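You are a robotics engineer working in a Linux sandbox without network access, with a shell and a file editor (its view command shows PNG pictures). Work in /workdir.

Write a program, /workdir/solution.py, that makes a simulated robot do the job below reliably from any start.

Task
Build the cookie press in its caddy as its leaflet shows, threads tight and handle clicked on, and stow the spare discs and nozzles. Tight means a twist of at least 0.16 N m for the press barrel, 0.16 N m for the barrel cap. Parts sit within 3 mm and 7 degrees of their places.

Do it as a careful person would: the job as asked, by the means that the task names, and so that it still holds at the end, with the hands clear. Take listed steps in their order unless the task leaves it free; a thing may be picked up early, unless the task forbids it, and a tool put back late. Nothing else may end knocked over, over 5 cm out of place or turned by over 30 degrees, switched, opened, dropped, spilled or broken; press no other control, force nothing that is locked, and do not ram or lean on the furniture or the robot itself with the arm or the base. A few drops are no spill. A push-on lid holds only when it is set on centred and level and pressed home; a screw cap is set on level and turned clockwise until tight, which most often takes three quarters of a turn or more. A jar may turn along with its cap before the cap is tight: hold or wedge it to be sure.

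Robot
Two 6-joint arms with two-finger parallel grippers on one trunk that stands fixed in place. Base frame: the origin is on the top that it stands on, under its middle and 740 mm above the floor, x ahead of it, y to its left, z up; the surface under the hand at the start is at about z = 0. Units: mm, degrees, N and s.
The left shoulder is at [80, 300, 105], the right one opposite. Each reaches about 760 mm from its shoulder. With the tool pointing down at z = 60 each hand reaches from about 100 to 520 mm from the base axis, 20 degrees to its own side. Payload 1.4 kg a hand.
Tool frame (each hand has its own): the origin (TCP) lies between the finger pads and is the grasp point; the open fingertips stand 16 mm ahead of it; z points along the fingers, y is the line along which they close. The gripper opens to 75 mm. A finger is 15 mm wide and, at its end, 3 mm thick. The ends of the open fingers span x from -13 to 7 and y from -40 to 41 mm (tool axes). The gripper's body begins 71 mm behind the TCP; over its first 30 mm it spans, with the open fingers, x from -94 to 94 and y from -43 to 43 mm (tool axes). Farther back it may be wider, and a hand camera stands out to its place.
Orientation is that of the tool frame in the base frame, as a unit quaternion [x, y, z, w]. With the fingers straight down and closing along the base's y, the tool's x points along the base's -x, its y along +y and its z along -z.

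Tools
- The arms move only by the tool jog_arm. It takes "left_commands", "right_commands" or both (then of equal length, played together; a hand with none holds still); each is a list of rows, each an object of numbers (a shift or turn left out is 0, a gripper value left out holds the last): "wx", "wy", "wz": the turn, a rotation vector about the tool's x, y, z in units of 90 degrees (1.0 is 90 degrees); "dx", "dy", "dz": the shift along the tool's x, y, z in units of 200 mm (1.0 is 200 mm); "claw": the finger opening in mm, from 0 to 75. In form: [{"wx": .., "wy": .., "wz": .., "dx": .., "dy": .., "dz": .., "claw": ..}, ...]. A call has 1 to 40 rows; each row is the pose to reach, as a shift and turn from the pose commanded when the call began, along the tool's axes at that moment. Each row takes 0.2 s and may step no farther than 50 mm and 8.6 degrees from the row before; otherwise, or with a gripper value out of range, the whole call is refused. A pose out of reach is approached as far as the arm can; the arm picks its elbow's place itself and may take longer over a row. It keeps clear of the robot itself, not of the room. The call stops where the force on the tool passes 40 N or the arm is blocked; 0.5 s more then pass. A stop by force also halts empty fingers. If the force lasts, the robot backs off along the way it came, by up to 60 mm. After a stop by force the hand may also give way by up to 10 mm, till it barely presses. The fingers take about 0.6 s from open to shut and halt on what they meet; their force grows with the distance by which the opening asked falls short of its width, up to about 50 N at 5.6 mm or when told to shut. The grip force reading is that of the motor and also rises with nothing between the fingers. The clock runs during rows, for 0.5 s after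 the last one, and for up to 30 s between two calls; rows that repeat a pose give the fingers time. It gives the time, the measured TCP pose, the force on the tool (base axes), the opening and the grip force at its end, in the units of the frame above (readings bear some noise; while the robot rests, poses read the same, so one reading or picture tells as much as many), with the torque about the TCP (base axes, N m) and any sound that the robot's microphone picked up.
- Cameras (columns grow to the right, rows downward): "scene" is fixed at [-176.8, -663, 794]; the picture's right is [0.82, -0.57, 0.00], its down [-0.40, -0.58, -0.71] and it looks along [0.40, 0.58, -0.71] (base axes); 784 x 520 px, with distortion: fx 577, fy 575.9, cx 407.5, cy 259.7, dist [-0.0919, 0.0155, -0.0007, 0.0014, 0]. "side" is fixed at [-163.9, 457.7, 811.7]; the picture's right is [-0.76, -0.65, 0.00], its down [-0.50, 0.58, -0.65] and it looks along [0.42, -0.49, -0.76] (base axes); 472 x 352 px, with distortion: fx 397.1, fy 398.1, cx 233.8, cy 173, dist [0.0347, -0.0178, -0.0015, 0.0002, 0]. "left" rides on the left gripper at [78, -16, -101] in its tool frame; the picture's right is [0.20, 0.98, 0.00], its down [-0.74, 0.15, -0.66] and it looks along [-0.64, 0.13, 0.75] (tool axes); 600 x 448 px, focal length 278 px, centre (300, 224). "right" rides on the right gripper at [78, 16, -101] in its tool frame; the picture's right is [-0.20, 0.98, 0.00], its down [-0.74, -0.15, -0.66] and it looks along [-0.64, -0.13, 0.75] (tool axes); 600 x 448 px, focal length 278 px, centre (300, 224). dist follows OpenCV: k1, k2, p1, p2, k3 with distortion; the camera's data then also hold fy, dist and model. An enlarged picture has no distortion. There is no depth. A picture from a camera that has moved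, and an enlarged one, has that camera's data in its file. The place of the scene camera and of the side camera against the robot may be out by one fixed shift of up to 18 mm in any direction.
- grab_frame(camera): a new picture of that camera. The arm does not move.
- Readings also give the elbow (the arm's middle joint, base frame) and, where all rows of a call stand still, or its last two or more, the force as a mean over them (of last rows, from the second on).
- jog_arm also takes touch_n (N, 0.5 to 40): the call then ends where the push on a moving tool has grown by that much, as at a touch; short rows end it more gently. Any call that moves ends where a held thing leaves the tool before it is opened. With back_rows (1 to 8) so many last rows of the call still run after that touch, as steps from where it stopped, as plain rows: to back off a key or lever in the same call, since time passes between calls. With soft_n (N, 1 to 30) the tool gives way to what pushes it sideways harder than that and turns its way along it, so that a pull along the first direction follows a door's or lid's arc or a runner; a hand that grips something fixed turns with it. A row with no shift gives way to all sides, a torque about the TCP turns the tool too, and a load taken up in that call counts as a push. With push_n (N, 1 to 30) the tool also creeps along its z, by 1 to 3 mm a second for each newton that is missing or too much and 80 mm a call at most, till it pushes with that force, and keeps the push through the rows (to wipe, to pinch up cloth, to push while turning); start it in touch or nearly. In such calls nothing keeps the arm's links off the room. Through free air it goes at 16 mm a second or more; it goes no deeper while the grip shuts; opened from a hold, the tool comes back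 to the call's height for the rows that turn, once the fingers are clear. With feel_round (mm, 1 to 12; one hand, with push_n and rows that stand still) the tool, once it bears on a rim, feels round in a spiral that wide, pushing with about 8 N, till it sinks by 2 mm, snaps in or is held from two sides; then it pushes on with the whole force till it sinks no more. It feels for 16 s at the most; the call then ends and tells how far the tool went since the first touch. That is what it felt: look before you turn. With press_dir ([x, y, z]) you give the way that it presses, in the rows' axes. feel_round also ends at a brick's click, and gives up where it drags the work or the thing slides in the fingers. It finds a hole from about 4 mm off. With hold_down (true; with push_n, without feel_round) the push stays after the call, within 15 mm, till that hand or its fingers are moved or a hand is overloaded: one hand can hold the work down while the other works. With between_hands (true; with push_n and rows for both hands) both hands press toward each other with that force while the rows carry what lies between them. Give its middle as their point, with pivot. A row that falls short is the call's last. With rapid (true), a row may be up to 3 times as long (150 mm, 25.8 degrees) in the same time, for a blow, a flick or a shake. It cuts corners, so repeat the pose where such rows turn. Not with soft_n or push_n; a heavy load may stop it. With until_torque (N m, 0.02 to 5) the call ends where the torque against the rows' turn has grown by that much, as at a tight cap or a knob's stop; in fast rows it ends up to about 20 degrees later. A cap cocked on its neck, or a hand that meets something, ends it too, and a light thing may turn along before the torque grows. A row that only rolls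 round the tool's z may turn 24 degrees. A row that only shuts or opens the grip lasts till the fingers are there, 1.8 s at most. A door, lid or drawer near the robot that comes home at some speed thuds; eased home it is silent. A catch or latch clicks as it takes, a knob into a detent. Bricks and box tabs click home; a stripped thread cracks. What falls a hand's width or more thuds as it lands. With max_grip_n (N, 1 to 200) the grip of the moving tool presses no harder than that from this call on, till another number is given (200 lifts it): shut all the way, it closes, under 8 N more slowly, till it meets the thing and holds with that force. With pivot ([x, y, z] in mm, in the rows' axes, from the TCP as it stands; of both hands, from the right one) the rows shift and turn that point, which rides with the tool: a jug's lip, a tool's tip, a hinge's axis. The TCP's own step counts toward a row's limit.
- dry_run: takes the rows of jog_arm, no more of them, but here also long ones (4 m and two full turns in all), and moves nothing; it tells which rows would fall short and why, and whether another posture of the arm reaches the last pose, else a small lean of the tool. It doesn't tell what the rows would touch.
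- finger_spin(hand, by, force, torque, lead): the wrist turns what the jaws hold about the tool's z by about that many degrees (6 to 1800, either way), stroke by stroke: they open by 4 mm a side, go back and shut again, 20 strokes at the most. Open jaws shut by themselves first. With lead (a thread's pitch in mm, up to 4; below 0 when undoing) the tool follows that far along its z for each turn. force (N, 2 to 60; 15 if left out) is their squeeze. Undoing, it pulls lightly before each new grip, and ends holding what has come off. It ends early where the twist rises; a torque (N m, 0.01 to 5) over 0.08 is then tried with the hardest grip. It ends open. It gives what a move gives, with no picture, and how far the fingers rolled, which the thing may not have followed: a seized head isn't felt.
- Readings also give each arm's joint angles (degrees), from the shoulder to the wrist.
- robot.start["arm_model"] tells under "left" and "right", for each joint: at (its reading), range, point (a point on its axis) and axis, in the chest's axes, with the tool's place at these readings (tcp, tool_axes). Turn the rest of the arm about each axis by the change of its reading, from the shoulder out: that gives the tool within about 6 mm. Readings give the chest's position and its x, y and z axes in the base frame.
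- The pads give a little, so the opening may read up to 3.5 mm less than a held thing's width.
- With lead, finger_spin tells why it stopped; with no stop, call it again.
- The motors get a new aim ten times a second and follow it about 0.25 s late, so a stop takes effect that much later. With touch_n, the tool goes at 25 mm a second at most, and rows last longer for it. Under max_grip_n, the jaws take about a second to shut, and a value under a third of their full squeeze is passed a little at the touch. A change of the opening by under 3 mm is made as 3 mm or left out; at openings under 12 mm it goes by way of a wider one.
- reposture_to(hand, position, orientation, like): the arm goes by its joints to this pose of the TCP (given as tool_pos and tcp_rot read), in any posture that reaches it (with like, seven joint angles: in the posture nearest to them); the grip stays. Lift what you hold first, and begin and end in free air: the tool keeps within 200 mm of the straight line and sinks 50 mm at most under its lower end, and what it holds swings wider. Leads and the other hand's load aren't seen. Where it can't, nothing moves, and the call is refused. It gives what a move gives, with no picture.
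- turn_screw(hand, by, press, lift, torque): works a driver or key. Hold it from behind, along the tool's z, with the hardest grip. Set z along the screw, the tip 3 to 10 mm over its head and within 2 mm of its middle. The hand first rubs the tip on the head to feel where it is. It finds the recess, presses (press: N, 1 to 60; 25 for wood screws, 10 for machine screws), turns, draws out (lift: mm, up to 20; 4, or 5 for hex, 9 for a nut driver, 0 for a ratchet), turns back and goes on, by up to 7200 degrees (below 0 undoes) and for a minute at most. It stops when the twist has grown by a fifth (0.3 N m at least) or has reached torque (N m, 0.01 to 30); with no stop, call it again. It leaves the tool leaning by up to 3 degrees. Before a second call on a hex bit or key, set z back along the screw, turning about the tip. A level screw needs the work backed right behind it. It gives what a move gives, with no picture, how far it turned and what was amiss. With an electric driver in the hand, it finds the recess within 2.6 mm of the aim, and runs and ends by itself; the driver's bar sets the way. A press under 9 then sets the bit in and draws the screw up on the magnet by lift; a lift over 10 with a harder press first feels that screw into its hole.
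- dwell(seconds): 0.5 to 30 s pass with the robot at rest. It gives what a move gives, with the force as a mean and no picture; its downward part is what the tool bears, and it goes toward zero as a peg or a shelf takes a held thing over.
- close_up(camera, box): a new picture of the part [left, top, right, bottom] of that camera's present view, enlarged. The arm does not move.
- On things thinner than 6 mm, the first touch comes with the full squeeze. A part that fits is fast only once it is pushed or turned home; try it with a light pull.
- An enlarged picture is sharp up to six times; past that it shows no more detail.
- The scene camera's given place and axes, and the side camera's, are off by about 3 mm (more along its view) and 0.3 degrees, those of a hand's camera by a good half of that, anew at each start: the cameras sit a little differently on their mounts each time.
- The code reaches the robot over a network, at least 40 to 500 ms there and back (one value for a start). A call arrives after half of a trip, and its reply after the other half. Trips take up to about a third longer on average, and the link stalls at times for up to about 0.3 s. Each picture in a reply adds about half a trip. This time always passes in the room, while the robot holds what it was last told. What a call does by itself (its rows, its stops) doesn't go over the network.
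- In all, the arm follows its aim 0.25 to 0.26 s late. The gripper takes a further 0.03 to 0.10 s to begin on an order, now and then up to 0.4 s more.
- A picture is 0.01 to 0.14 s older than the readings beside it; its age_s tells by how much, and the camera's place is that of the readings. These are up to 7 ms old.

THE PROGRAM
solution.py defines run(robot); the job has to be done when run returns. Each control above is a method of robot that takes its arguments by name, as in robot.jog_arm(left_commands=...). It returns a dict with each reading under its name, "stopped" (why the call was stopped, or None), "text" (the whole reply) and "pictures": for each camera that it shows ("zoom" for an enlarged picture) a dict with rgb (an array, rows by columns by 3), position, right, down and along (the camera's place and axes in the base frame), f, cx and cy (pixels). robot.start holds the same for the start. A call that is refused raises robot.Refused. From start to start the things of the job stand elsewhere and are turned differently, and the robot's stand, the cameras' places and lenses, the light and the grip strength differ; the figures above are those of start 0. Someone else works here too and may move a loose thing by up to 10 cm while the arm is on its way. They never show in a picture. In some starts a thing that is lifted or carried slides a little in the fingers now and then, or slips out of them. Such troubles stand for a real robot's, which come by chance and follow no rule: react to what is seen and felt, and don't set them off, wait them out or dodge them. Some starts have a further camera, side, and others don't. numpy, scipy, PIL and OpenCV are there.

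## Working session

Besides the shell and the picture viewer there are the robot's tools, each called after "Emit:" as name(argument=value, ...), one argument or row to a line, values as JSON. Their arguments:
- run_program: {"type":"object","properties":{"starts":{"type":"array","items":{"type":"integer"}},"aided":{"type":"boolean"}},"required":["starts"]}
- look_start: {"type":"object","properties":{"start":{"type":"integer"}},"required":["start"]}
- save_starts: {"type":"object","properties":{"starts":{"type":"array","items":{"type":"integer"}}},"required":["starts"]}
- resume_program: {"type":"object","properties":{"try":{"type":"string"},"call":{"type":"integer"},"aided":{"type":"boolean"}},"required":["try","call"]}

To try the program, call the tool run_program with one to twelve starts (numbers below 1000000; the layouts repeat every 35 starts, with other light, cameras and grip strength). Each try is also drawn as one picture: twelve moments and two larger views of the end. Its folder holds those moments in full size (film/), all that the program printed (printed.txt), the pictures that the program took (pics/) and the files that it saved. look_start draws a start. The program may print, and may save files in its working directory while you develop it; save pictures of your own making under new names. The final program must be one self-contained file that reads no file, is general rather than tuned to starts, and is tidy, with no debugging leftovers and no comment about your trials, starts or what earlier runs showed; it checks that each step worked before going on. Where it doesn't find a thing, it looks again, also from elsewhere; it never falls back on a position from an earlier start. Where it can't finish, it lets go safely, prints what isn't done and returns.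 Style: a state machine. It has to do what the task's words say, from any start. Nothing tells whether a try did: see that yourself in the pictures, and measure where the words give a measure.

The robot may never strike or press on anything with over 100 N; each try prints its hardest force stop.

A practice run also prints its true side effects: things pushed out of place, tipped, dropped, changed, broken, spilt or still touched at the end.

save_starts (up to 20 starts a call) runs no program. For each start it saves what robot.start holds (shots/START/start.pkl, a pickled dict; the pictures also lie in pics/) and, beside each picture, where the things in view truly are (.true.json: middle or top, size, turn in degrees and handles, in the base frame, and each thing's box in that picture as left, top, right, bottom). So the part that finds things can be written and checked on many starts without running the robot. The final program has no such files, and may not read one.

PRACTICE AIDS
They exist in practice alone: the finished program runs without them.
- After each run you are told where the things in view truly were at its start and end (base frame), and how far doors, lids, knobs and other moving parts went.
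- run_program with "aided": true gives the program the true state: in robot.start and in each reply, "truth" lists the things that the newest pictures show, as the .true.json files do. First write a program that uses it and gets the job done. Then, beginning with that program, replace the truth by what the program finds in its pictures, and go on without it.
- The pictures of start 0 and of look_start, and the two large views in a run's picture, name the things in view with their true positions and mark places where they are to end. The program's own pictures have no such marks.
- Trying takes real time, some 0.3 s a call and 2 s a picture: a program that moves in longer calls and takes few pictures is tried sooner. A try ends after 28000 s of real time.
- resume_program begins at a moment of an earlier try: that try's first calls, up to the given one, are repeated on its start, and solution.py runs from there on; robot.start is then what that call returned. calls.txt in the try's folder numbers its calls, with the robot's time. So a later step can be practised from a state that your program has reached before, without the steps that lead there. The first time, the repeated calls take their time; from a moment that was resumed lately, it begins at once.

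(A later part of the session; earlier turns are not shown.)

```bash
cd /workdir; cat src/b_vision.py
```

```text
# ---------------------------------------------------------------- pictures and edge fitting

PAINTS = {
    'table': (180, 180, 180), 'teal': (68, 152, 155), 'green': (42, 125, 50), 'blue': (38, 85, 205),
    'yellow': (222, 190, 42), 'purple': (120, 55, 190), 'red': (190, 30, 32), 'black': (45, 45, 50),
    'slate': (125, 132, 145), 'grey': (140, 140, 140), 'white': (230, 230, 230), 'steel': (150, 150, 150),
}
PAINT_NAMES = list(PAINTS)
PAINT_RGB = np.array(list(PAINTS.values()), float)
GLOSSY = np.isin(PAINT_NAMES, ('grey', 'white', 'steel'))

Fit = namedtuple('Fit', 'pose match spread')


def tones(rgb):
    """Two hue channels and one of brightness, none of which depends on the exposure."""
    red, green, blue = np.moveaxis(rgb, -1, 0)
    total = red + green + blue + 30
    return np.stack([(red - green) / total, 0.58 * (2 * blue - red - green) / total,
                     0.25 * np.log(total)], -1).astype(np.float32)


class View:
    """A picture and the true pose of its camera."""

    def __init__(self, picture, pose):
        self.pose, self.eye = pose, pose[:3, 3]
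        self.rgb = cv2.GaussianBlur(picture['rgb'].astype(np.float32), (0, 0), 0.7)
        self.tones = tones(self.rgb)
        self.size = np.array(self.rgb.shape[1::-1])
        self.focal = np.array([picture['f'], picture.get('fy', picture['f'])])
        self.centre = np.array([picture['cx'], picture['cy']]) - 0.5
        self.distortion = np.array(picture.get('dist', np.zeros(5)), float)
        self.slopes = {}

    def project(self, points):
        local = (points - self.eye) @ self.pose[:3, :3]
        flat = np.clip(local[..., :2] / np.maximum(local[..., 2:], 1e-3), -1.5, 1.5)
        if self.distortion.any():
            k1, k2, p1, p2, k3 = self.distortion
            x, y, r2 = flat[..., 0], flat[..., 1], (flat * flat).sum(-1)
            gain = np.maximum(1 + r2 * (k1 + r2 * (k2 + r2 * k3)), 0.7)
            flat = np.stack([x * gain + 2 * p1 * x * y + p2 * (r2 + 2 * x * x),
                             y * gain + 2 * p2 * x * y + p1 * (r2 + 2 * y * y)], -1)
        return flat * self.focal + self.centre

    def trace(self, pose, points, tangents):
        """Where the points of an edge lie in the picture, and the edge's normals there."""
        pixels = self.project(carry(pose, points))
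        return pixels, unit(self.project(carry(pose, points + 0.1 * tangents)) - pixels) @ [[0, 1], [-1, 0]]

    def rays(self, pixels):
        flat = ((np.asarray(pixels, float) - self.centre) / self.focal).reshape(-1, 1, 2)
        flat = cv2.undistortPoints(flat, np.eye(3), self.distortion)[:, 0]
        return unit(np.c_[flat, np.ones(len(flat))] @ self.pose[:3, :3].T)

    def at_height(self, pixels, height):
        rays = self.rays(pixels)
        return self.eye + rays * ((height - self.eye[2]) / np.minimum(rays[:, 2:], -0.02))

    def holds(self, pixels, border=3):
        return ((pixels > border) & (pixels < self.size - 1 - border)).all(-1)

    def scale(self, point):
        """Pixels to the millimetre at that point."""
        return self.focal[0] / max((point - self.eye) @ self.pose[:3, 2], 30)

    def pick(self, image, pixels):
        spot = np.clip(pixels.round().astype(int), 0, self.size - 1)
        return image[spot[..., 1], spot[..., 0]]

    def slope(self, blur):
        if blur not in self.slopes:
            soft = cv2.GaussianBlur(self.tones, (0, 0), blur)
            slope = np.dstack([cv2.Sobel(soft, -1, 1, 0), cv2.Sobel(soft, -1, 0, 1)]) * (blur / 8)
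            slope /= length(slope)[..., None] + 0.006
            slope[[0, -1]] = slope[:, [0, -1]] = 0
            self.slopes[blur] = slope
        return self.slopes[blur]


def peaks(scores, places, apart, count):
    """The indices of the best scores whose places lie apart."""
    left, found = np.argsort(-scores), []
    while len(left) and len(found) < count:
        found.append(left[0])
        left = left[length(places[left] - places[left[0]]) > apart]
    return found


def share(values, counted):
    return ((values * counted).sum(-1) + 0.5) / (counted.sum(-1) + 1)


def grown(mask, reach):
    return ndimage.distance_transform_edt(~mask) <= reach if mask.any() else mask


def closed(mask, reach):
    return ndimage.binary_fill_holes(~grown(~grown(mask, reach), reach))


class Shape:
    """Edges to look for, convex solids that hide them and blocks for the arms to keep off."""

    def __init__(self):
        self.points, self.tangents, self.cones, self.solids, self.blocks = [], [], [], [], []
        self.corners = np.zeros((0, 3))

    def line(self, start, end, step=6.0):
        count = max(int(length(end - start) / step), 1)
        self.points.append(start + (end - start) * np.linspace(0, 1, count + 2)[1:-1, None])
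        self.tangents.append(np.tile(unit(end - start), (count, 1)))

    def loop(self, corners, step=6.0):
        for start, end in zip(corners, np.roll(corners, 1, 0)):
            self.line(start, end, step)

    def circle(self, radius, z, x=0.0, y=0.0):
        points = polygon(radius, z, int(10 + 1.2 * radius))
        self.points.append(points + [x, y, 0])
        self.tangents.append(np.cross([0, 0, 1], points) / radius)

    def cone(self, start, end, radii, step=4.0):
        """A round body, whose outline depends on where it is seen from."""
        start, end = np.array(start, float), np.array(end, float)
        self.cones.append((start, end, radii, max(int(length(end - start) / step), 2)))

    def solid(self, corners, paint):
        middle = corners.mean(0)
        faces = np.unique(ConvexHull(corners).equations.round(4), axis=0)
        self.solids.append((faces, middle, length(corners - middle).max(), PAINT_NAMES.index(paint)))
        self.enclose(corners)

    def enclose(self, corners):
        self.corners = np.vstack([self.corners, corners])
        self.low, self.high = self.corners.min(0), self.corners.max(0)
        self.middle, self.reach = (self.low + self.high) / 2, length(self.high - self.low) / 2

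    def block(self, bottom, top, radius=0.0, half=(0.0, 0.0), at=(0.0, 0.0)):
        self.blocks.append((*at, (bottom + top) / 2, *half, (top - bottom) / 2, radius))

    def lathe(self, profile, paint, rims=None, x=0.0, y=0.0):
        """A convex turned body from its (radius, z) pairs."""
        for radius, z in profile if rims is None else [profile[i] for i in rims]:
            self.circle(radius, z, x, y)
        for (r0, z0), (r1, z1) in zip(profile, profile[1:]):
            self.cone((x, y, z0), (x, y, z1), (r0, r1))
        self.solid(np.vstack([polygon(r, z, 28) + [x, y, 0] for r, z in profile]), paint)

    def walls(self, loops, paint):
        """A closed wall whose cross section runs through the corners of the loops."""
        for i in range(len(loops[0])):
            self.solid(np.vstack([loop[[i - 1, i]] for loop in loops]), paint)

    def include(self, other, pose):
        self.points += [carry(pose, points) for points in other.points]
        self.tangents += [tangents @ pose[:3, :3].T for tangents in other.tangents]
        self.cones += [(*carry(pose, [start, end]), radii, count) for start, end, radii, count in other.cones]
        self.solids += [(faces @ invert(pose), carry(pose, [middle])[0], radius, paint)
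                        for faces, middle, radius, paint in other.solids]
        self.enclose(carry(pose, other.corners))

    def edges(self, eye):
        points, tangents = list(self.points), list(self.tangents)
        for start, end, (r0, r1), count in self.cones:
            axis = unit(end - start)
            along = (eye - start) @ axis
            out = eye - start - along * axis
            cosine = (r0 + (r1 - r0) * along / length(end - start)) / max(length(out), 1e-9)
            for side in (1, -1) if abs(cosine) < 1 else ():
                spoke = cosine * unit(out) + side * np.sqrt(1 - cosine ** 2) * np.cross(axis, unit(out))
                a, b = start + r0 * spoke, end + r1 * spoke
                points.append(a + (b - a) * np.linspace(0, 1, count + 2)[1:-1, None])
                tangents.append(np.tile(unit(b - a), (count, 1)))
        return np.vstack(points), np.vstack(tangents)

    def distance(self, points):
        """Signed distance of points (in the shape's frame) from its blocks."""
        blocks = np.array(self.blocks)
        off = np.abs(points[..., None, :] - blocks[:, :3]) - blocks[:, 3:6]
        across = length(np.maximum(off[..., :2], 0)) + np.minimum(off[..., :2].max(-1), 0) - blocks[:, 6]
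        outside = np.hypot(np.maximum(across, 0), np.maximum(off[..., 2], 0))
        return (outside + np.minimum(np.maximum(across, off[..., 2]), 0)).min(-1)


def polygon(radius, z, count, phase=0.0):
    angles = np.radians(phase + np.arange(count) * 360 / count)
    return np.c_[radius * np.cos(angles), radius * np.sin(angles), np.full(count, z)]


def hexagon(apothem, z):
    return polygon(apothem / np.cos(np.pi / 6), z, 6, 30)


def rectangle(half_x, half_y, z, x=0.0, y=0.0):
    return np.array([[-1, -1, 0], [1, -1, 0], [1, 1, 0], [-1, 1, 0]]) * [half_x, half_y, 0] + [x, y, float(z)]


def cast(scene, eye, rays):
    """How far unit rays go in a scene of (shape, pose), and the paint and light where they end."""
    far, paint, light = np.full(len(rays), np.inf), np.zeros(len(rays), int), np.ones(len(rays))
    for shape, pose in scene:
        origin, local = (eye - pose[:3, 3]) @ pose[:3, :3], rays @ pose[:3, :3]
        to_middle = shape.middle - origin
        if not (to_middle @ to_middle - (local @ to_middle) ** 2 < shape.reach ** 2).any():
            continue
        for faces, middle, radius, coat in shape.solids:
            to_middle = middle - origin
            near = np.flatnonzero(to_middle @ to_middle - (local @ to_middle) ** 2 < radius ** 2)
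            if not len(near):
                continue
            slant = local[near] @ faces[:, :3].T
            depth = -(faces[:, :3] @ origin + faces[:, 3]) / np.where(np.abs(slant) < 1e-9, 1e-9, slant)
            inward = np.where(slant <= -1e-9, depth, -1e9)
            enter, leave = inward.max(1), np.where(slant > -1e-9, depth, 1e9).min(1)
            hit = (enter > 0) & (enter < leave) & (enter < far[near])
            upward = faces[inward[hit].argmax(1), :3] @ pose[2, :3]
            near = near[hit]
            far[near], paint[near], light[near] = enter[hit], coat, 0.5 + 0.5 * np.clip(upward, 0, 1)
    return far, paint, light


def outline(shape, pose, view, scene, border=3):
    """The shape's edge points that the view should show, with their tangents and the changes of tone across them."""
    points, tangents = shape.edges((view.eye - pose[:3, 3]) @ pose[:3, :3])
    framed = view.holds(view.project(carry(pose, points)), border)
    points, tangents = points[framed], tangents[framed]
    sights = carry(pose, points) - view.eye
    rays, depth = unit(sights), length(sights)
    step = np.maximum(1.2 / view.focal[0], 0.3 / depth)
    aside = step[:, None] * unit(np.cross(rays, tangents @ pose[:3, :3].T))
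    far, paint, light = cast([(shape, pose)] + scene, view.eye, unit(np.vstack([rays - aside, rays + aside])))
    before, after = tones(PAINT_RGB[paint] * light[:, None]).reshape(2, -1, 3)
    glossy = GLOSSY[paint].reshape(2, -1).any(0)
    shown = far.reshape(2, -1).max(0) > depth * (1 - 2 * step) - 1.5
    shown &= glossy | (length(after - before) > 0.05)
    return points[shown], tangents[shown], np.where(glossy[:, None], 0, unit(after - before))[shown]


def thinned(edges, count):
    some = np.unique(np.linspace(0, len(edges[0]) - 1, count).astype(int))
    return [column[some] for column in edges]


def edge_scores(view, blur, pixels, normals, change):
    """How well the picture's slopes agree with edges at these pixels."""
    slope = view.pick(view.slope(blur), pixels)
    across = slope[..., :3] * normals[..., :1] + slope[..., 3:] * normals[..., 1:]
    along = slope[..., 3:] * normals[..., :1] - slope[..., :3] * normals[..., 1:]
    fitting = np.where(change.any(-1), np.maximum((across * change).sum(-1), 0) ** 2, (across ** 2).sum(-1))
    return fitting - 0.5 * (along ** 2).sum(-1)


def nearest_edges(view, pixels, normals, change, width):
    """For each point the way along its normal to a fitting crisp edge, and how sure that edge is."""
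    span = int(np.ceil(2.5 * width))
    across = pixels[:, None] + np.arange(-span - 5, span + 6)[:, None] * normals[:, None]
    along = (normals @ [[0, 1], [-1, 0]])[:, None]
    rgb, tone = (np.mean([cv2.remap(image, (across + k * along).astype(np.float32), None, cv2.INTER_LINEAR,
                                    borderMode=cv2.BORDER_REPLICATE) for k in (-1.5, 0, 1.5)], 0)
                 for image in (view.rgb, view.tones))
    steep = length(rgb[:, 2:] - rgb[:, :-2]) / 2
    left, mid, right = steep[:, 3:-5], steep[:, 4:-4], steep[:, 5:-3]
    crisp = np.maximum(mid - np.minimum(steep[:, :-8], steep[:, 8:]), 0)
    peak = np.clip(0.5 * (left - right) / np.minimum(left - 2 * mid + right, -1e-6), -1, 1)
    offsets = np.arange(-span, span + 1) + peak
    agree = np.clip((unit(tone[:, 7:-3] - tone[:, 3:-7]) * change[:, None]).sum(-1), 0, 1) ** 3
    weight = ((mid >= left) & (mid > right)) * np.where(change.any(1)[:, None], agree, 1)
    weight = weight * crisp ** 2 / (crisp ** 2 + 30) * np.exp(-0.5 * (offsets / width) ** 2)
    total = weight.sum(1) + 1e-9
    return (weight * offsets).sum(1) / total, total / (total + 0.15)


def slide(shape, pose, view, scene, reach, count=1):
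    """Slides the shape across the view to where its edges fit best; gives pairs of score and pose."""
    edges = outline(shape, pose, view, scene)
    if len(edges[0]) < 10:
        return [(-1.0, pose)]
    points, tangents, change = thinned(edges, 140)
    pixels, normals = view.trace(pose, points, tangents)
    scale = view.scale(carry(pose, points).mean(0))
    step = max(1.5, reach * scale / 16)
    steps = np.arange(-16, 17) * step
    moves = grid(steps, steps)
    moves = moves[length(moves) <= reach * scale + 1]
    scores = edge_scores(view, round(1.4 * step) / 2, pixels + moves[:, None], normals, change).mean(1)
    return [(scores[best], shift(*view.pose[:3, :2] @ moves[best] / scale) @ pose)
            for best in peaks(scores, moves, 2.5 * step, count)]


def align(shape, start, views, scene, prior, leeway, axes=np.eye(3), widths=(7, 5, 3.5, 2.5, 1.7, 1.2, 1.0)):
    """Draws the shape onto its edges; leeway is how far the prior pose may be out, along and about the axes."""
    to_axes = np.kron(np.eye(2), axes.T) / np.asarray(leeway, float)[:, None]
    stiffness, pose = to_axes.T @ to_axes, start
    for width in widths:
        outlines = [(view, outline(shape, pose, view, scene)) for view in views]
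        outlines = [(view, edges) for view, edges in outlines if len(edges[0])]
        if sum(len(edges[0]) for _, edges in outlines) < 12:
            return Fit(start, 0.0, invert(stiffness))
        for _ in range(3):
            normal, pull, sureness = stiffness, stiffness @ twist_between(pose, prior), []
            for view, (points, tangents, change) in outlines:
                places = carry(pose, points)
                pixels, normals = view.trace(pose, points, tangents)
                offsets, sure = nearest_edges(view, pixels, normals, change, width)
                by_shift = np.stack([((view.project(places + 0.1 * way) - pixels) * normals).sum(1) * 10
                                     for way in np.eye(3)], 1)
                slopes = np.c_[by_shift, np.radians(np.cross(places - pose[:3, 3], by_shift))]
                weight = sure / (0.5 * width + 1.0) ** 2
                normal = normal + slopes.T @ (slopes * weight[:, None])
                pull = pull + slopes.T @ (weight * offsets)
                sureness.append(sure)
            pose = nudge(pose, np.linalg.solve(normal, pull))
    return Fit(pose, np.concatenate(sureness).mean(), invert(normal))


class Overview(View):
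    """A wide view of the table, sorted into what the robot hides, what is bare and what stands out."""

    def __init__(self, picture, pose, hand, balls, radii):
        super().__init__(picture, pose)
        lattice = grid(*(np.arange(1.5, size, 4) for size in self.size[::-1]))[:, ::-1]
        self.lattice_rays = self.rays(lattice)
        along = self.lattice_rays @ (balls - self.eye).T
        on_arms = ((along > 0) & (length(balls - self.eye) ** 2 - along ** 2 < radii ** 2)).any(1)
        self.clear = ~grown(self.covered(hand) | self.spread(on_arms), 7)
        soft = cv2.GaussianBlur(self.tones, (0, 0), 0.8)
        steep = length(np.dstack([cv2.Sobel(soft, -1, 1, 0), cv2.Sobel(soft, -1, 0, 1)])) / 8
        ground = self.at_height(lattice, 0)
        plain = self.pick(self.clear & (steep < 0.004), lattice) & (np.abs(ground[:, X] - 315) < 365)
        off = soft - np.median(self.pick(soft, lattice)[plain if plain.any() else slice(None)], 0)
        self.hues = off[..., :2]
        self.busy = self.clear & ((steep > 0.011) | (length(self.hues) > 0.07) | (off[..., 2] < -0.2))
        self.explain([])

    def spread(self, marks):
        marks = marks.reshape(-1, len(np.arange(1.5, self.size[0], 4))).astype(np.uint8)
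        return cv2.resize(marks, tuple(self.size), interpolation=cv2.INTER_NEAREST) > 0

    def covered(self, scene):
        return self.spread(np.isfinite(cast(scene, self.eye, self.lattice_rays)[0]))

    def explain(self, scene):
        """Sets the known shapes apart from the strange ones."""
        self.known = grown(self.covered(scene), 6)
        self.strange = self.busy & ~self.known
        self.solid = closed(self.strange, 7) & ~self.known & self.clear

    def shows(self, pixels):
        return self.holds(pixels) & self.pick(self.clear, pixels)

    def sweep(self, shape, rest, spots, turns):
        """Tries the resting shape at each spot; gives the best score there and the pose that has it."""
        centred = shift(*-carry(rest, [shape.middle])[0, :2]) @ rest
        away = spots - self.eye
        scores, poses = np.zeros(len(spots)), np.zeros((len(spots), 4, 4))
        bands = (9 * np.arctan2(length(away[:, :2]), self.eye[Z])).astype(int)
        for band in np.unique(bands):
            members = np.flatnonzero(bands == band)
            places = shift(*spots[members].T) @ turn(Z, heading(away[members]))
            typical = length(self.project(spots[members]) - self.centre).argmin()
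            blur = np.clip(round(0.1 * shape.reach * self.scale(spots[members[typical]])) / 2, 1, 4)
            for angle in turns:
                tried = places @ (turn(Z, angle) @ centred)
                score = self.rate(shape, tried, typical, blur)
                better = score > scores[members]
                scores[members[better]], poses[members[better]] = score[better], tried[better]
        return scores, poses

    def rate(self, shape, poses, typical, blur):
        """Scores poses that look much like the typical one, by their edges and by what lies inside and outside."""
        edges = outline(shape, poses[typical], self, [], -1e6)
        if len(edges[0]) < 10:
            return np.zeros(len(poses))
        points, tangents, change = thinned(edges, 44)
        pixels, normals = self.trace(poses, points, tangents)
        shown = self.shows(pixels) & ~self.pick(self.known, pixels)
        sharp = (edge_scores(self, blur, pixels, normals, change) * shown).sum(1) / np.maximum(shown.sum(1), 1)
        gap = 5 + 11 * self.scale(poses[typical, :3, 3])
        around = np.concatenate([pixels - gap * normals, pixels + gap * normals], 1)
        apart = length(around[typical, :, None] - pixels[typical]).min(1) > 0.9 * gap
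        around = around[:, apart & np.isinf(cast([(shape, poses[typical])], self.eye, self.rays(around[typical]))[0])]
        within = pixels + np.resize([0.1, 0.3, 0.6], len(points))[:, None] * (pixels.mean(1, keepdims=True) - pixels)
        hues = tones(PAINT_RGB[cast([(shape, poses[typical])], self.eye, self.rays(within[typical]))[1]])[:, :2]
        alike = np.exp(-(length(self.pick(self.hues, within) - hues) / (0.12 + 0.7 * length(hues))) ** 2)
        return ((sharp + 0.2) * np.minimum(shown.mean(1) / 0.8, 1) * share(alike, shown)
                * share(self.pick(self.solid, within), shown) ** 2
                * share(~self.pick(self.solid, around), self.shows(around)) ** 3)
```

```bash
cd /workdir; cat src/c_shapes.py src/e_world.py
```

```text
# ---------------------------------------------------------------- the parts

SLOTS = {'green': (-118, 24), 'blue': (-64, 24), 'yellow': (-118, -20), 'purple': (-64, -20)}
PEGS = [(x, y) for x in (66, 114) for y in (24, -22)]
HOLDERS = {'green': (30, 50), 'blue': (-30, 5), 'yellow': (30, 5), 'purple': (-30, 50)}
PEDESTAL = (0, -45)
DRAINER_PLACES = {'red': shift(*PEDESTAL, 18), **{paint: shift(*at, 26) @ turn(X, 90) for paint, at in HOLDERS.items()}}
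DECK = 14.0


def plate(shape, half_x, half_y, top, rounding, paint):
    inner = rectangle(half_x - rounding, half_y - rounding, top - rounding)
    for start, end in zip(inner, np.roll(inner, 1, 0)):
        shape.cone(start, end, (rounding, rounding), 8.0)
    lips = [rectangle(half_x - rounding + c, half_y - rounding + c, top - rounding + s)
            for c, s, _ in polygon(rounding, 0, 16)[:5]]
    shape.solid(np.vstack(lips + [rectangle(half_x, half_y, 1)]), paint)
    shape.block(0, top, half=(half_x, half_y))


def socket(shape, at, outer, inner, bottom, top, chamfer, paint):
    rim, foot = rectangle(*outer, top, *at), rectangle(*outer, bottom, *at)
    throat = rectangle(*inner, top - chamfer, *at)
    for loop in (rim, foot, throat):
        shape.loop(loop)
    for start, end in zip(rim, foot):
        shape.line(start, end)
    mouth = rectangle(inner[0] + chamfer, inner[1] + chamfer, top, *at)
    shape.walls([rim, foot, throat, mouth, rectangle(*inner, bottom, *at)], paint)
    shape.block(bottom, top, half=outer, at=at)


def caddy_shape():
    shape = Shape()
    plate(shape, 150, 50, DECK, 3, 'teal')
    for paint, at in SLOTS.items():
        socket(shape, at, (23.3, 5.45), (20.15, 2.35), DECK, 28, 1.5, paint)
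    pocket = [hexagon(31.1, 23), hexagon(31.1, DECK), hexagon(26.4, 21), hexagon(26.4, DECK)]
    for loop in pocket:
        shape.loop(loop, 5.0)
    shape.walls(pocket + [hexagon(28.4, 23)], 'teal')
    shape.block(DECK, 23, 35)
    for x, y in PEGS:
        shape.lathe([(7.4, DECK), (7.4, 26), (5.4, 28)], 'teal', (0, 1), x, y)
        shape.block(DECK, 28, 7.4, at=(x, y))
    return shape


def drainer_shape():
    shape = Shape()
    plate(shape, 62, 75, 6, 2, 'slate')
    for at in HOLDERS.values():
        socket(shape, at, (23.5, 5.5), (21.5, 3.5), 6, 21.5, 0.1, 'slate')
    shape.block(6, 16, 14, at=PEDESTAL)
    return shape


def disc_shape(paint):
    shape = Shape()
    shape.lathe([(20, -2), (20, 2)], paint)
    shape.block(-2, 2, 20)
    return shape


def nozzle_shape():
    shape = Shape()
    shape.lathe([(11, 0), (11, 16), (3.5, 40)], 'grey', (0, 2))
    shape.circle(2.55, 40)
    for bottom, top, radius in ((0, 20, 11), (20, 30, 8.5), (30, 40, 5.5)):
        shape.block(bottom, top, radius)
    return shape


def ring_shape():
    shape = Shape()
    foot, shoulder = hexagon(26, 0), hexagon(26, 19)
    for loop in (foot, shoulder):
        shape.loop(loop, 4.0)
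    for start, end in zip(foot, shoulder):
        shape.line(start, end, 4.0)
    shape.solid(np.vstack([foot, shoulder]), 'black')
    shape.lathe([(23.5, 19), (23.5, 28)], 'black')
    shape.block(0, 19, 28)
    shape.block(19, 28, 23.5)
    return shape


def barrel_shape():
    shape = Shape()
    shape.lathe([(27.5, 0), (27.5, 14)], 'steel')
    shape.lathe([(21.5, 14), (21.5, 125)], 'steel')
    shape.circle(18.5, 125)
    shape.block(0, 14, 27.5)
    shape.block(14, 125, 21.5)
    return shape


def plunger_shape():
    shape = Shape()
    shape.lathe([(17, 0), (17, 8)], 'white')
    shape.lathe([(4.95, 8), (4.95, 158.5), (3.45, 160)], 'steel')
    shape.block(0, 8, 17)
    shape.block(8, 160, 5)
    return shape


def cap_shape():
    shape = Shape()
    shape.lathe([(26.5, 0), (26.5, 18)], 'black')
    shape.block(0, 18, 26.5)
    return shape


def handle_shape():
    shape = Shape()
    shape.lathe([(9.8, 0), (9.8, 16)], 'red', (0,))
    shape.lathe([(18, 16)] + [(14.5 + c, 23.5 + s) for c, s, _ in polygon(3.5, 0, 12)[:4]], 'red', (0, 1, 2, 3))
    shape.block(0, 16, 9.8)
    shape.block(16, 27, 18)
    return shape


def stand_shape():
    """The plates under the arms and the foot of the mast between them."""
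    shape = Shape()
    for y in (300, -300):
        shape.solid(np.vstack([rectangle(42, 106, z, 60, y) for z in (0, 4)]), 'slate')
    shape.solid(np.vstack([polygon(52, 0, 12), polygon(52, 90, 12), polygon(32, 400, 12) - [105, 0, 0]]), 'slate')
    return shape


def fingers_shape(opening):
    shape = Shape()
    sections = ((16, -6.5, 0, 1.8), (-8.6, -24.2, 0, 5.8), (-48.9, -61.5, 2.6, 21.6))
    for side in (1, -1):
        loops = [np.array([[7, inner, z], [7, outer, z], [back, outer, z], [back, inner, z]]) * [1, side, 1]
                 + [0, side * opening / 2, 0] for z, back, inner, outer in sections]
        shape.loop(loops[0], 1.5)
        for near, far, step in zip(loops, loops[1:], (2.0, 6.0)):
            shape.solid(np.vstack([near, far]), 'black')
            for start, end in zip(near, far):
                shape.line(start, end, step)
    shape.solid(np.vstack([rectangle(50, 25 + opening / 2, z, -43) for z in (-56, -100)]), 'black')
    return shape


# ---------------------------------------------------------------- things, grips and room to move

Kind = namedtuple('Kind', 'shape skin grips spins rests')
Grip = namedtuple('Grip', 'pose width lean cost')

PAD = 10.0
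FLIP = turn(X, 180)
ANY_SPIN = np.arange(0, 360, 15.0)
LEANS = (0, 10, 20, 30, 40, 50, 60, 70, -15, -30, -45, -60)
LYING_LEANS = (90, 110, -90)


def side_grips(width, floors, cost=0.0, leans=LEANS):
    """Grips across a thing's axis, leaning off it, whose fingertips stay above one of the floors."""
    grips = []
    for rank, floor in enumerate(floors):
        for lean in leans:
            height = floor + (16 - PAD) * np.cos(np.radians(lean)) + 7 * abs(np.sin(np.radians(lean)))
            grips.append(Grip(shift(z=height) @ turn(Y, 180 - lean) @ shift(z=-PAD), width, lean,
                              cost + 6 * rank + 0.25 * min(abs(lean), 60) + 0.3 * np.clip(max(-lean, lean - 40), 0, 30)))
    return grips


def make_kind(shape, grips=(), spins=ANY_SPIN, rests=(np.eye(4),)):
    skin = [polygon(radius, z, 10) for _, _, middle, _, _, half, radius in shape.blocks
            for z in np.linspace(middle - half, middle + half, 2 + int(half / 8))]
    return Kind(shape, np.vstack(skin), list(grips), spins, rests)


def disc_kind(paint):
    by_faces = Grip(turn(X, 90) @ shift(z=-18), 4.0, 90, 0.0)
    return make_kind(disc_shape(paint), [by_faces] + side_grips(40, [-0.4], 30), np.arange(0, 360, 10.0),
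                     [shift(z=2)])


KINDS = {
    'caddy': make_kind(caddy_shape(), spins=[0]),
    'drainer': make_kind(drainer_shape(), spins=[0]),
    'nozzle': make_kind(nozzle_shape(), side_grips(22, [3.5])),
    'ring': make_kind(ring_shape(), [grip._replace(pose=turn(Z, 30) @ grip.pose) for grip in side_grips(52, [11.5])],
                      np.arange(0, 360, 60.0)),
    'barrel': make_kind(barrel_shape(), side_grips(43, [65, 85, 45]) + side_grips(43, [50], leans=LYING_LEANS),
                        rests=[np.eye(4), shift(z=27.5) @ turn(Y, 93)]),
    'plunger': make_kind(plunger_shape(), side_grips(10, [132])),
    'cap': make_kind(cap_shape(), side_grips(53, [4])),
    'handle': make_kind(handle_shape(), side_grips(36, [13])),
    **{paint: disc_kind(paint) for paint in ('red', *SLOTS)},
}


class Thing:
    """A part of the job. It stands on the table, rides on another thing, is in a hand or is missing."""

    def __init__(self, name):
        self.name, self.kind, self.shape = name, KINDS[name], KINDS[name].shape
        self.base = self.local = self.last_seen = None

    @property
    def pose(self):
        if isinstance(self.base, Arm):
            return self.base.tool() @ self.local
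        return self.local if self.base is None else self.base.pose @ self.local

    @property
    def middle(self):
        return carry(self.pose, [self.shape.middle])[0]

    @property
    def root(self):
        return self.base if isinstance(self.base, Thing) else self

    @property
    def known(self):
        return self.root.local is not None

    @property
    def standing(self):
        return self.known and not isinstance(self.base, Arm)

    def put(self, local, base=None):
        self.base, self.local = base, local

    def lose(self):
        self.last_seen = self.middle if self.known else self.last_seen
        self.put(None)


def box_corners(shape, pose, margin=0.0):
    return carry(pose, grid(*zip(shape.low - margin, shape.high + margin)))


def behind_backdrop(points):
    """Whether points lie behind the slanted plane along which leaflets lean at the back of the table."""
    return points[..., X] > 505 + 0.5 * points[..., Z]


class Furniture:
    """Whatever stands about besides the job's things, as distances in a grid of cells."""

    CELL = 10.0
    CORNER = np.array([-400.0, -1100.0, 0.0])
    CELLS = (125, 220, 70)

    def __init__(self):
        places = self.CORNER + self.CELL * np.moveaxis(np.indices(self.CELLS), 0, -1)
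        x, y, z = np.moveaxis(places, -1, 0)
        self.fixed = (np.hypot(x + 0.31 * np.maximum(z - 60, 0), y) < np.where(z < 90, 50, 32)) | (x > 690)
        self.fixed |= (z < 5) & (np.abs(x - 60) < 35) & (np.abs(np.abs(y) - 300) < 100)
        self.doubtful = ((z < 195) | (behind_backdrop(places) & (z < 295))) & (x > -60) & ~self.fixed
        self.doubtful &= np.hypot(x - 60, np.abs(y) - 300) > 115
        self.places = places[self.doubtful].astype(np.float32)
        self.seen_through = np.zeros(len(self.places), bool)
        self.votes = np.zeros(len(self.places), np.int8)
        self.build([])

    def carve(self, view):
        """Notes the cells through which the view sees the bare table or something that is known."""
        pixels = view.project(self.places)
        shown = view.shows(pixels) & (length(self.places - view.eye) < 650)
        cluttered, known = view.pick(closed(view.strange, 18), pixels), view.pick(view.known, pixels)
        ends = view.eye + (self.places - view.eye) * (view.eye[Z] / np.maximum(view.eye[Z] - self.places[:, Z:], 1))
        harmless = known | (behind_backdrop(ends) & ~behind_backdrop(self.places))
        self.seen_through |= shown & ~cluttered & ~known
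        self.votes += shown * np.where(harmless, 1, -1).astype(np.int8)

    def build(self, known):
        """Keeps what no view has cleared, as far as it could stand on the table beside the known shapes."""
        low = np.flatnonzero(self.places[:, Z] < 15)
        for shape, pose in known:
            self.seen_through[low[shape.distance(carry(invert(pose), self.places[low])) < 32]] = True
        taken = np.zeros(self.CELLS, bool)
        taken[self.doubtful] = ~self.seen_through & (self.votes <= 0)
        for level in range(1, 31):
            below = taken[..., level - 1]
            taken[..., level] &= ndimage.binary_dilation(below, np.ones((3, 3))) if level % 2 else below
        taken[..., 0] = False
        taken[..., 8:22] |= taken[..., 6:20]
        self.field = (ndimage.distance_transform_edt(~(taken | self.fixed)) * self.CELL).astype(np.float32)

    def distance(self, points):
        cells = np.moveaxis((points - self.CORNER) / self.CELL, -1, 0)
        return ndimage.map_coordinates(self.field, cells, order=1, mode='nearest')


class NoWay(Setback):
    """No free way was found, and the arm has not moved."""


class World:
    """What is known of the table, and the ways that an arm can take over it while the other one rests."""

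    JOINT_LEVERS = np.array([5, 5, 4, 3, 3, 1.5])
    WAY_MARGIN = 14.0

    def __init__(self, arms, things):
        self.arms, self.things = arms, things
        self.furniture = Furniture()
        self.random = np.random.default_rng(0)

    def named(self, name):
        return [thing for thing in self.things if thing.name == name]

    def riders(self, base):
        return [thing for thing in self.things if thing.base is base]

    def whole(self, base, without=()):
        """One shape for a thing and all that rides on it."""
        shape = Shape()
        shape.include(base.shape, np.eye(4))
        for rider in self.riders(base):
            if rider not in without:
                shape.include(rider.shape, rider.local)
        return shape

    def scene(self, arm=None, without=()):
        """The shapes in the way of a camera."""
        shapes = [(thing.shape, thing.pose) for thing in self.things
                  if thing.known and thing not in without and thing.root not in without]
        return shapes + [arm.fingers()] if arm else shapes

    def obstacles(self, without=()):
        """The things that stand about, and the room within which a missing one may be."""
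        shapes = [(thing.shape, thing.pose) for thing in self.things if thing.standing and thing not in without]
        for thing in self.things:
            if thing.local is None and thing.last_seen is not None:
                room = Shape()
                room.enclose(grid([-130, 130], [-130, 130], [0, self.whole(thing).high[Z]]))
                room.block(0, room.high[Z], 130)
                shapes.append((room, shift(*thing.last_seen[:2])))
        return shapes

    def ground(self, spots):
        """The height of what a loose thing would rest on at these spots."""
        heights = np.zeros(len(spots))
        for name, top in (('caddy', DECK), ('drainer', 6.0)):
            for tray in self.named(name):
                if tray.known:
                    heights[(np.abs(carry(invert(tray.pose), spots)) < tray.shape.high)[:, :2].all(1)] = top
        return heights

    def clearance(self, arm, angles, opening, obstacles, load=None):
        """How much room the arm, and the points that it carries, have beyond their margins."""
        links = arm.links(angles)
        spheres, table = arm.body(links, opening), arm.spheres
        link, radius, margin = table[:, 0], table[:, 4], table[:, 5]
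        if load is not None:
            spheres = np.concatenate([spheres, carry(links[:, 5], load)], 1)
            link, radius, margin = (np.r_[column, np.full(len(load), value)]
                                    for column, value in ((link, 6), (radius, 0), (margin, 2)))
        trunk, hand, moving = link <= 1, link >= 4, link >= 2
        gaps = [length(spheres[:, hand, None] - spheres[:, None, trunk]) - radius[hand, None] - radius[trunk] - 14]
        spheres, size = spheres[:, moving], (radius + margin)[moving]
        gaps += [spheres[..., 2] - size, self.furniture.distance(spheres) - size - 8]
        for other in self.arms:
            if other is not arm:
                big = other.spheres[:, 4] > 10
                theirs = other.body(other.links(REST), 75)[big]
                gaps.append(length(spheres[:, size > 9, None] - theirs) - size[size > 9, None] - other.spheres[big, 4] - 35)
        room = np.min([gap.reshape(len(angles), -1).min(1) for gap in gaps], 0)
        for shape, pose in obstacles:
            local = carry(invert(pose), spheres)
            rows, columns = np.nonzero(((local > shape.low - size[:, None] - 30)
                                        & (local < shape.high + size[:, None] + 30)).all(-1))
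            np.minimum.at(room, rows, shape.distance(local[rows, columns]) - size[columns])
        return np.minimum(room, 30)

    def route(self, arm, goal, opening):
        """Corners of a free way from the arm's angles to the goal, or None."""
        obstacles = self.obstacles()
        load = carry(arm.load.local, arm.load.kind.skin) if arm.load else None
        ends = np.array([arm.angles, goal])
        room_at_ends = self.clearance(arm, ends, opening, obstacles, load)

        def free(angles):
            from_ends = length((angles[:, None] - ends) * self.JOINT_LEVERS)
            need = np.minimum((room_at_ends - 1.5 + 0.15 * from_ends).min(1), self.WAY_MARGIN)
            return (self.clearance(arm, angles, opening, obstacles, load) >= need) & (joint_room(angles) >= 0)

        raised = grid([0], [-6, -14, -25, -40], [0, -10], [0], [0], [0])
        nodes = [*(ends[:, None] + raised).reshape(-1, 6), *(np.r_[end[0], REST[1:]] for end in ends)]
        around = ends[self.random.integers(2, size=160)] + self.random.normal([0, -14, -5, 0, 0, 0], [15, 14, 14, 10, 12, 25], (160, 6))
        nodes = np.vstack([nodes, around])
        nodes = np.vstack([ends, nodes[free(nodes)]])
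        spans = length((nodes[:, None] - nodes) * self.JOINT_LEVERS)
        costs, checked = spans + 40, set()
        for _ in range(250):
            before = dijkstra(costs, indices=1, return_predecessors=True)[1]
            way = [0]
            while way[-1] > 1 or len(way) == 1:
                way.append(before[way[-1]])
            if way[-1] < 0:
                return None
            for a, b in zip(way, way[1:]):
                if (a, b) not in checked and not free(np.linspace(nodes[a], nodes[b], 2 + int(spans[a, b] / 10))).all():
                    costs[a, b] = costs[b, a] = np.inf
                    break
                checked |= {(a, b), (b, a)}
            else:
                return nodes[way[1:]]
        return None

    def travel(self, arm, goal, opening=None):
        for other in self.arms:
            if other is not arm and np.abs(other.angles - REST).max() > 5 and goal is not REST:
                self.travel(other, REST)
        if not arm.in_step:
            arm.get_in_step()
        corners = self.route(arm, goal, max(opening or 0, arm.opening))
        if corners is None:
            raise NoWay(f'the {arm.name} arm has no free way')
        arm.follow(corners, opening)
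```

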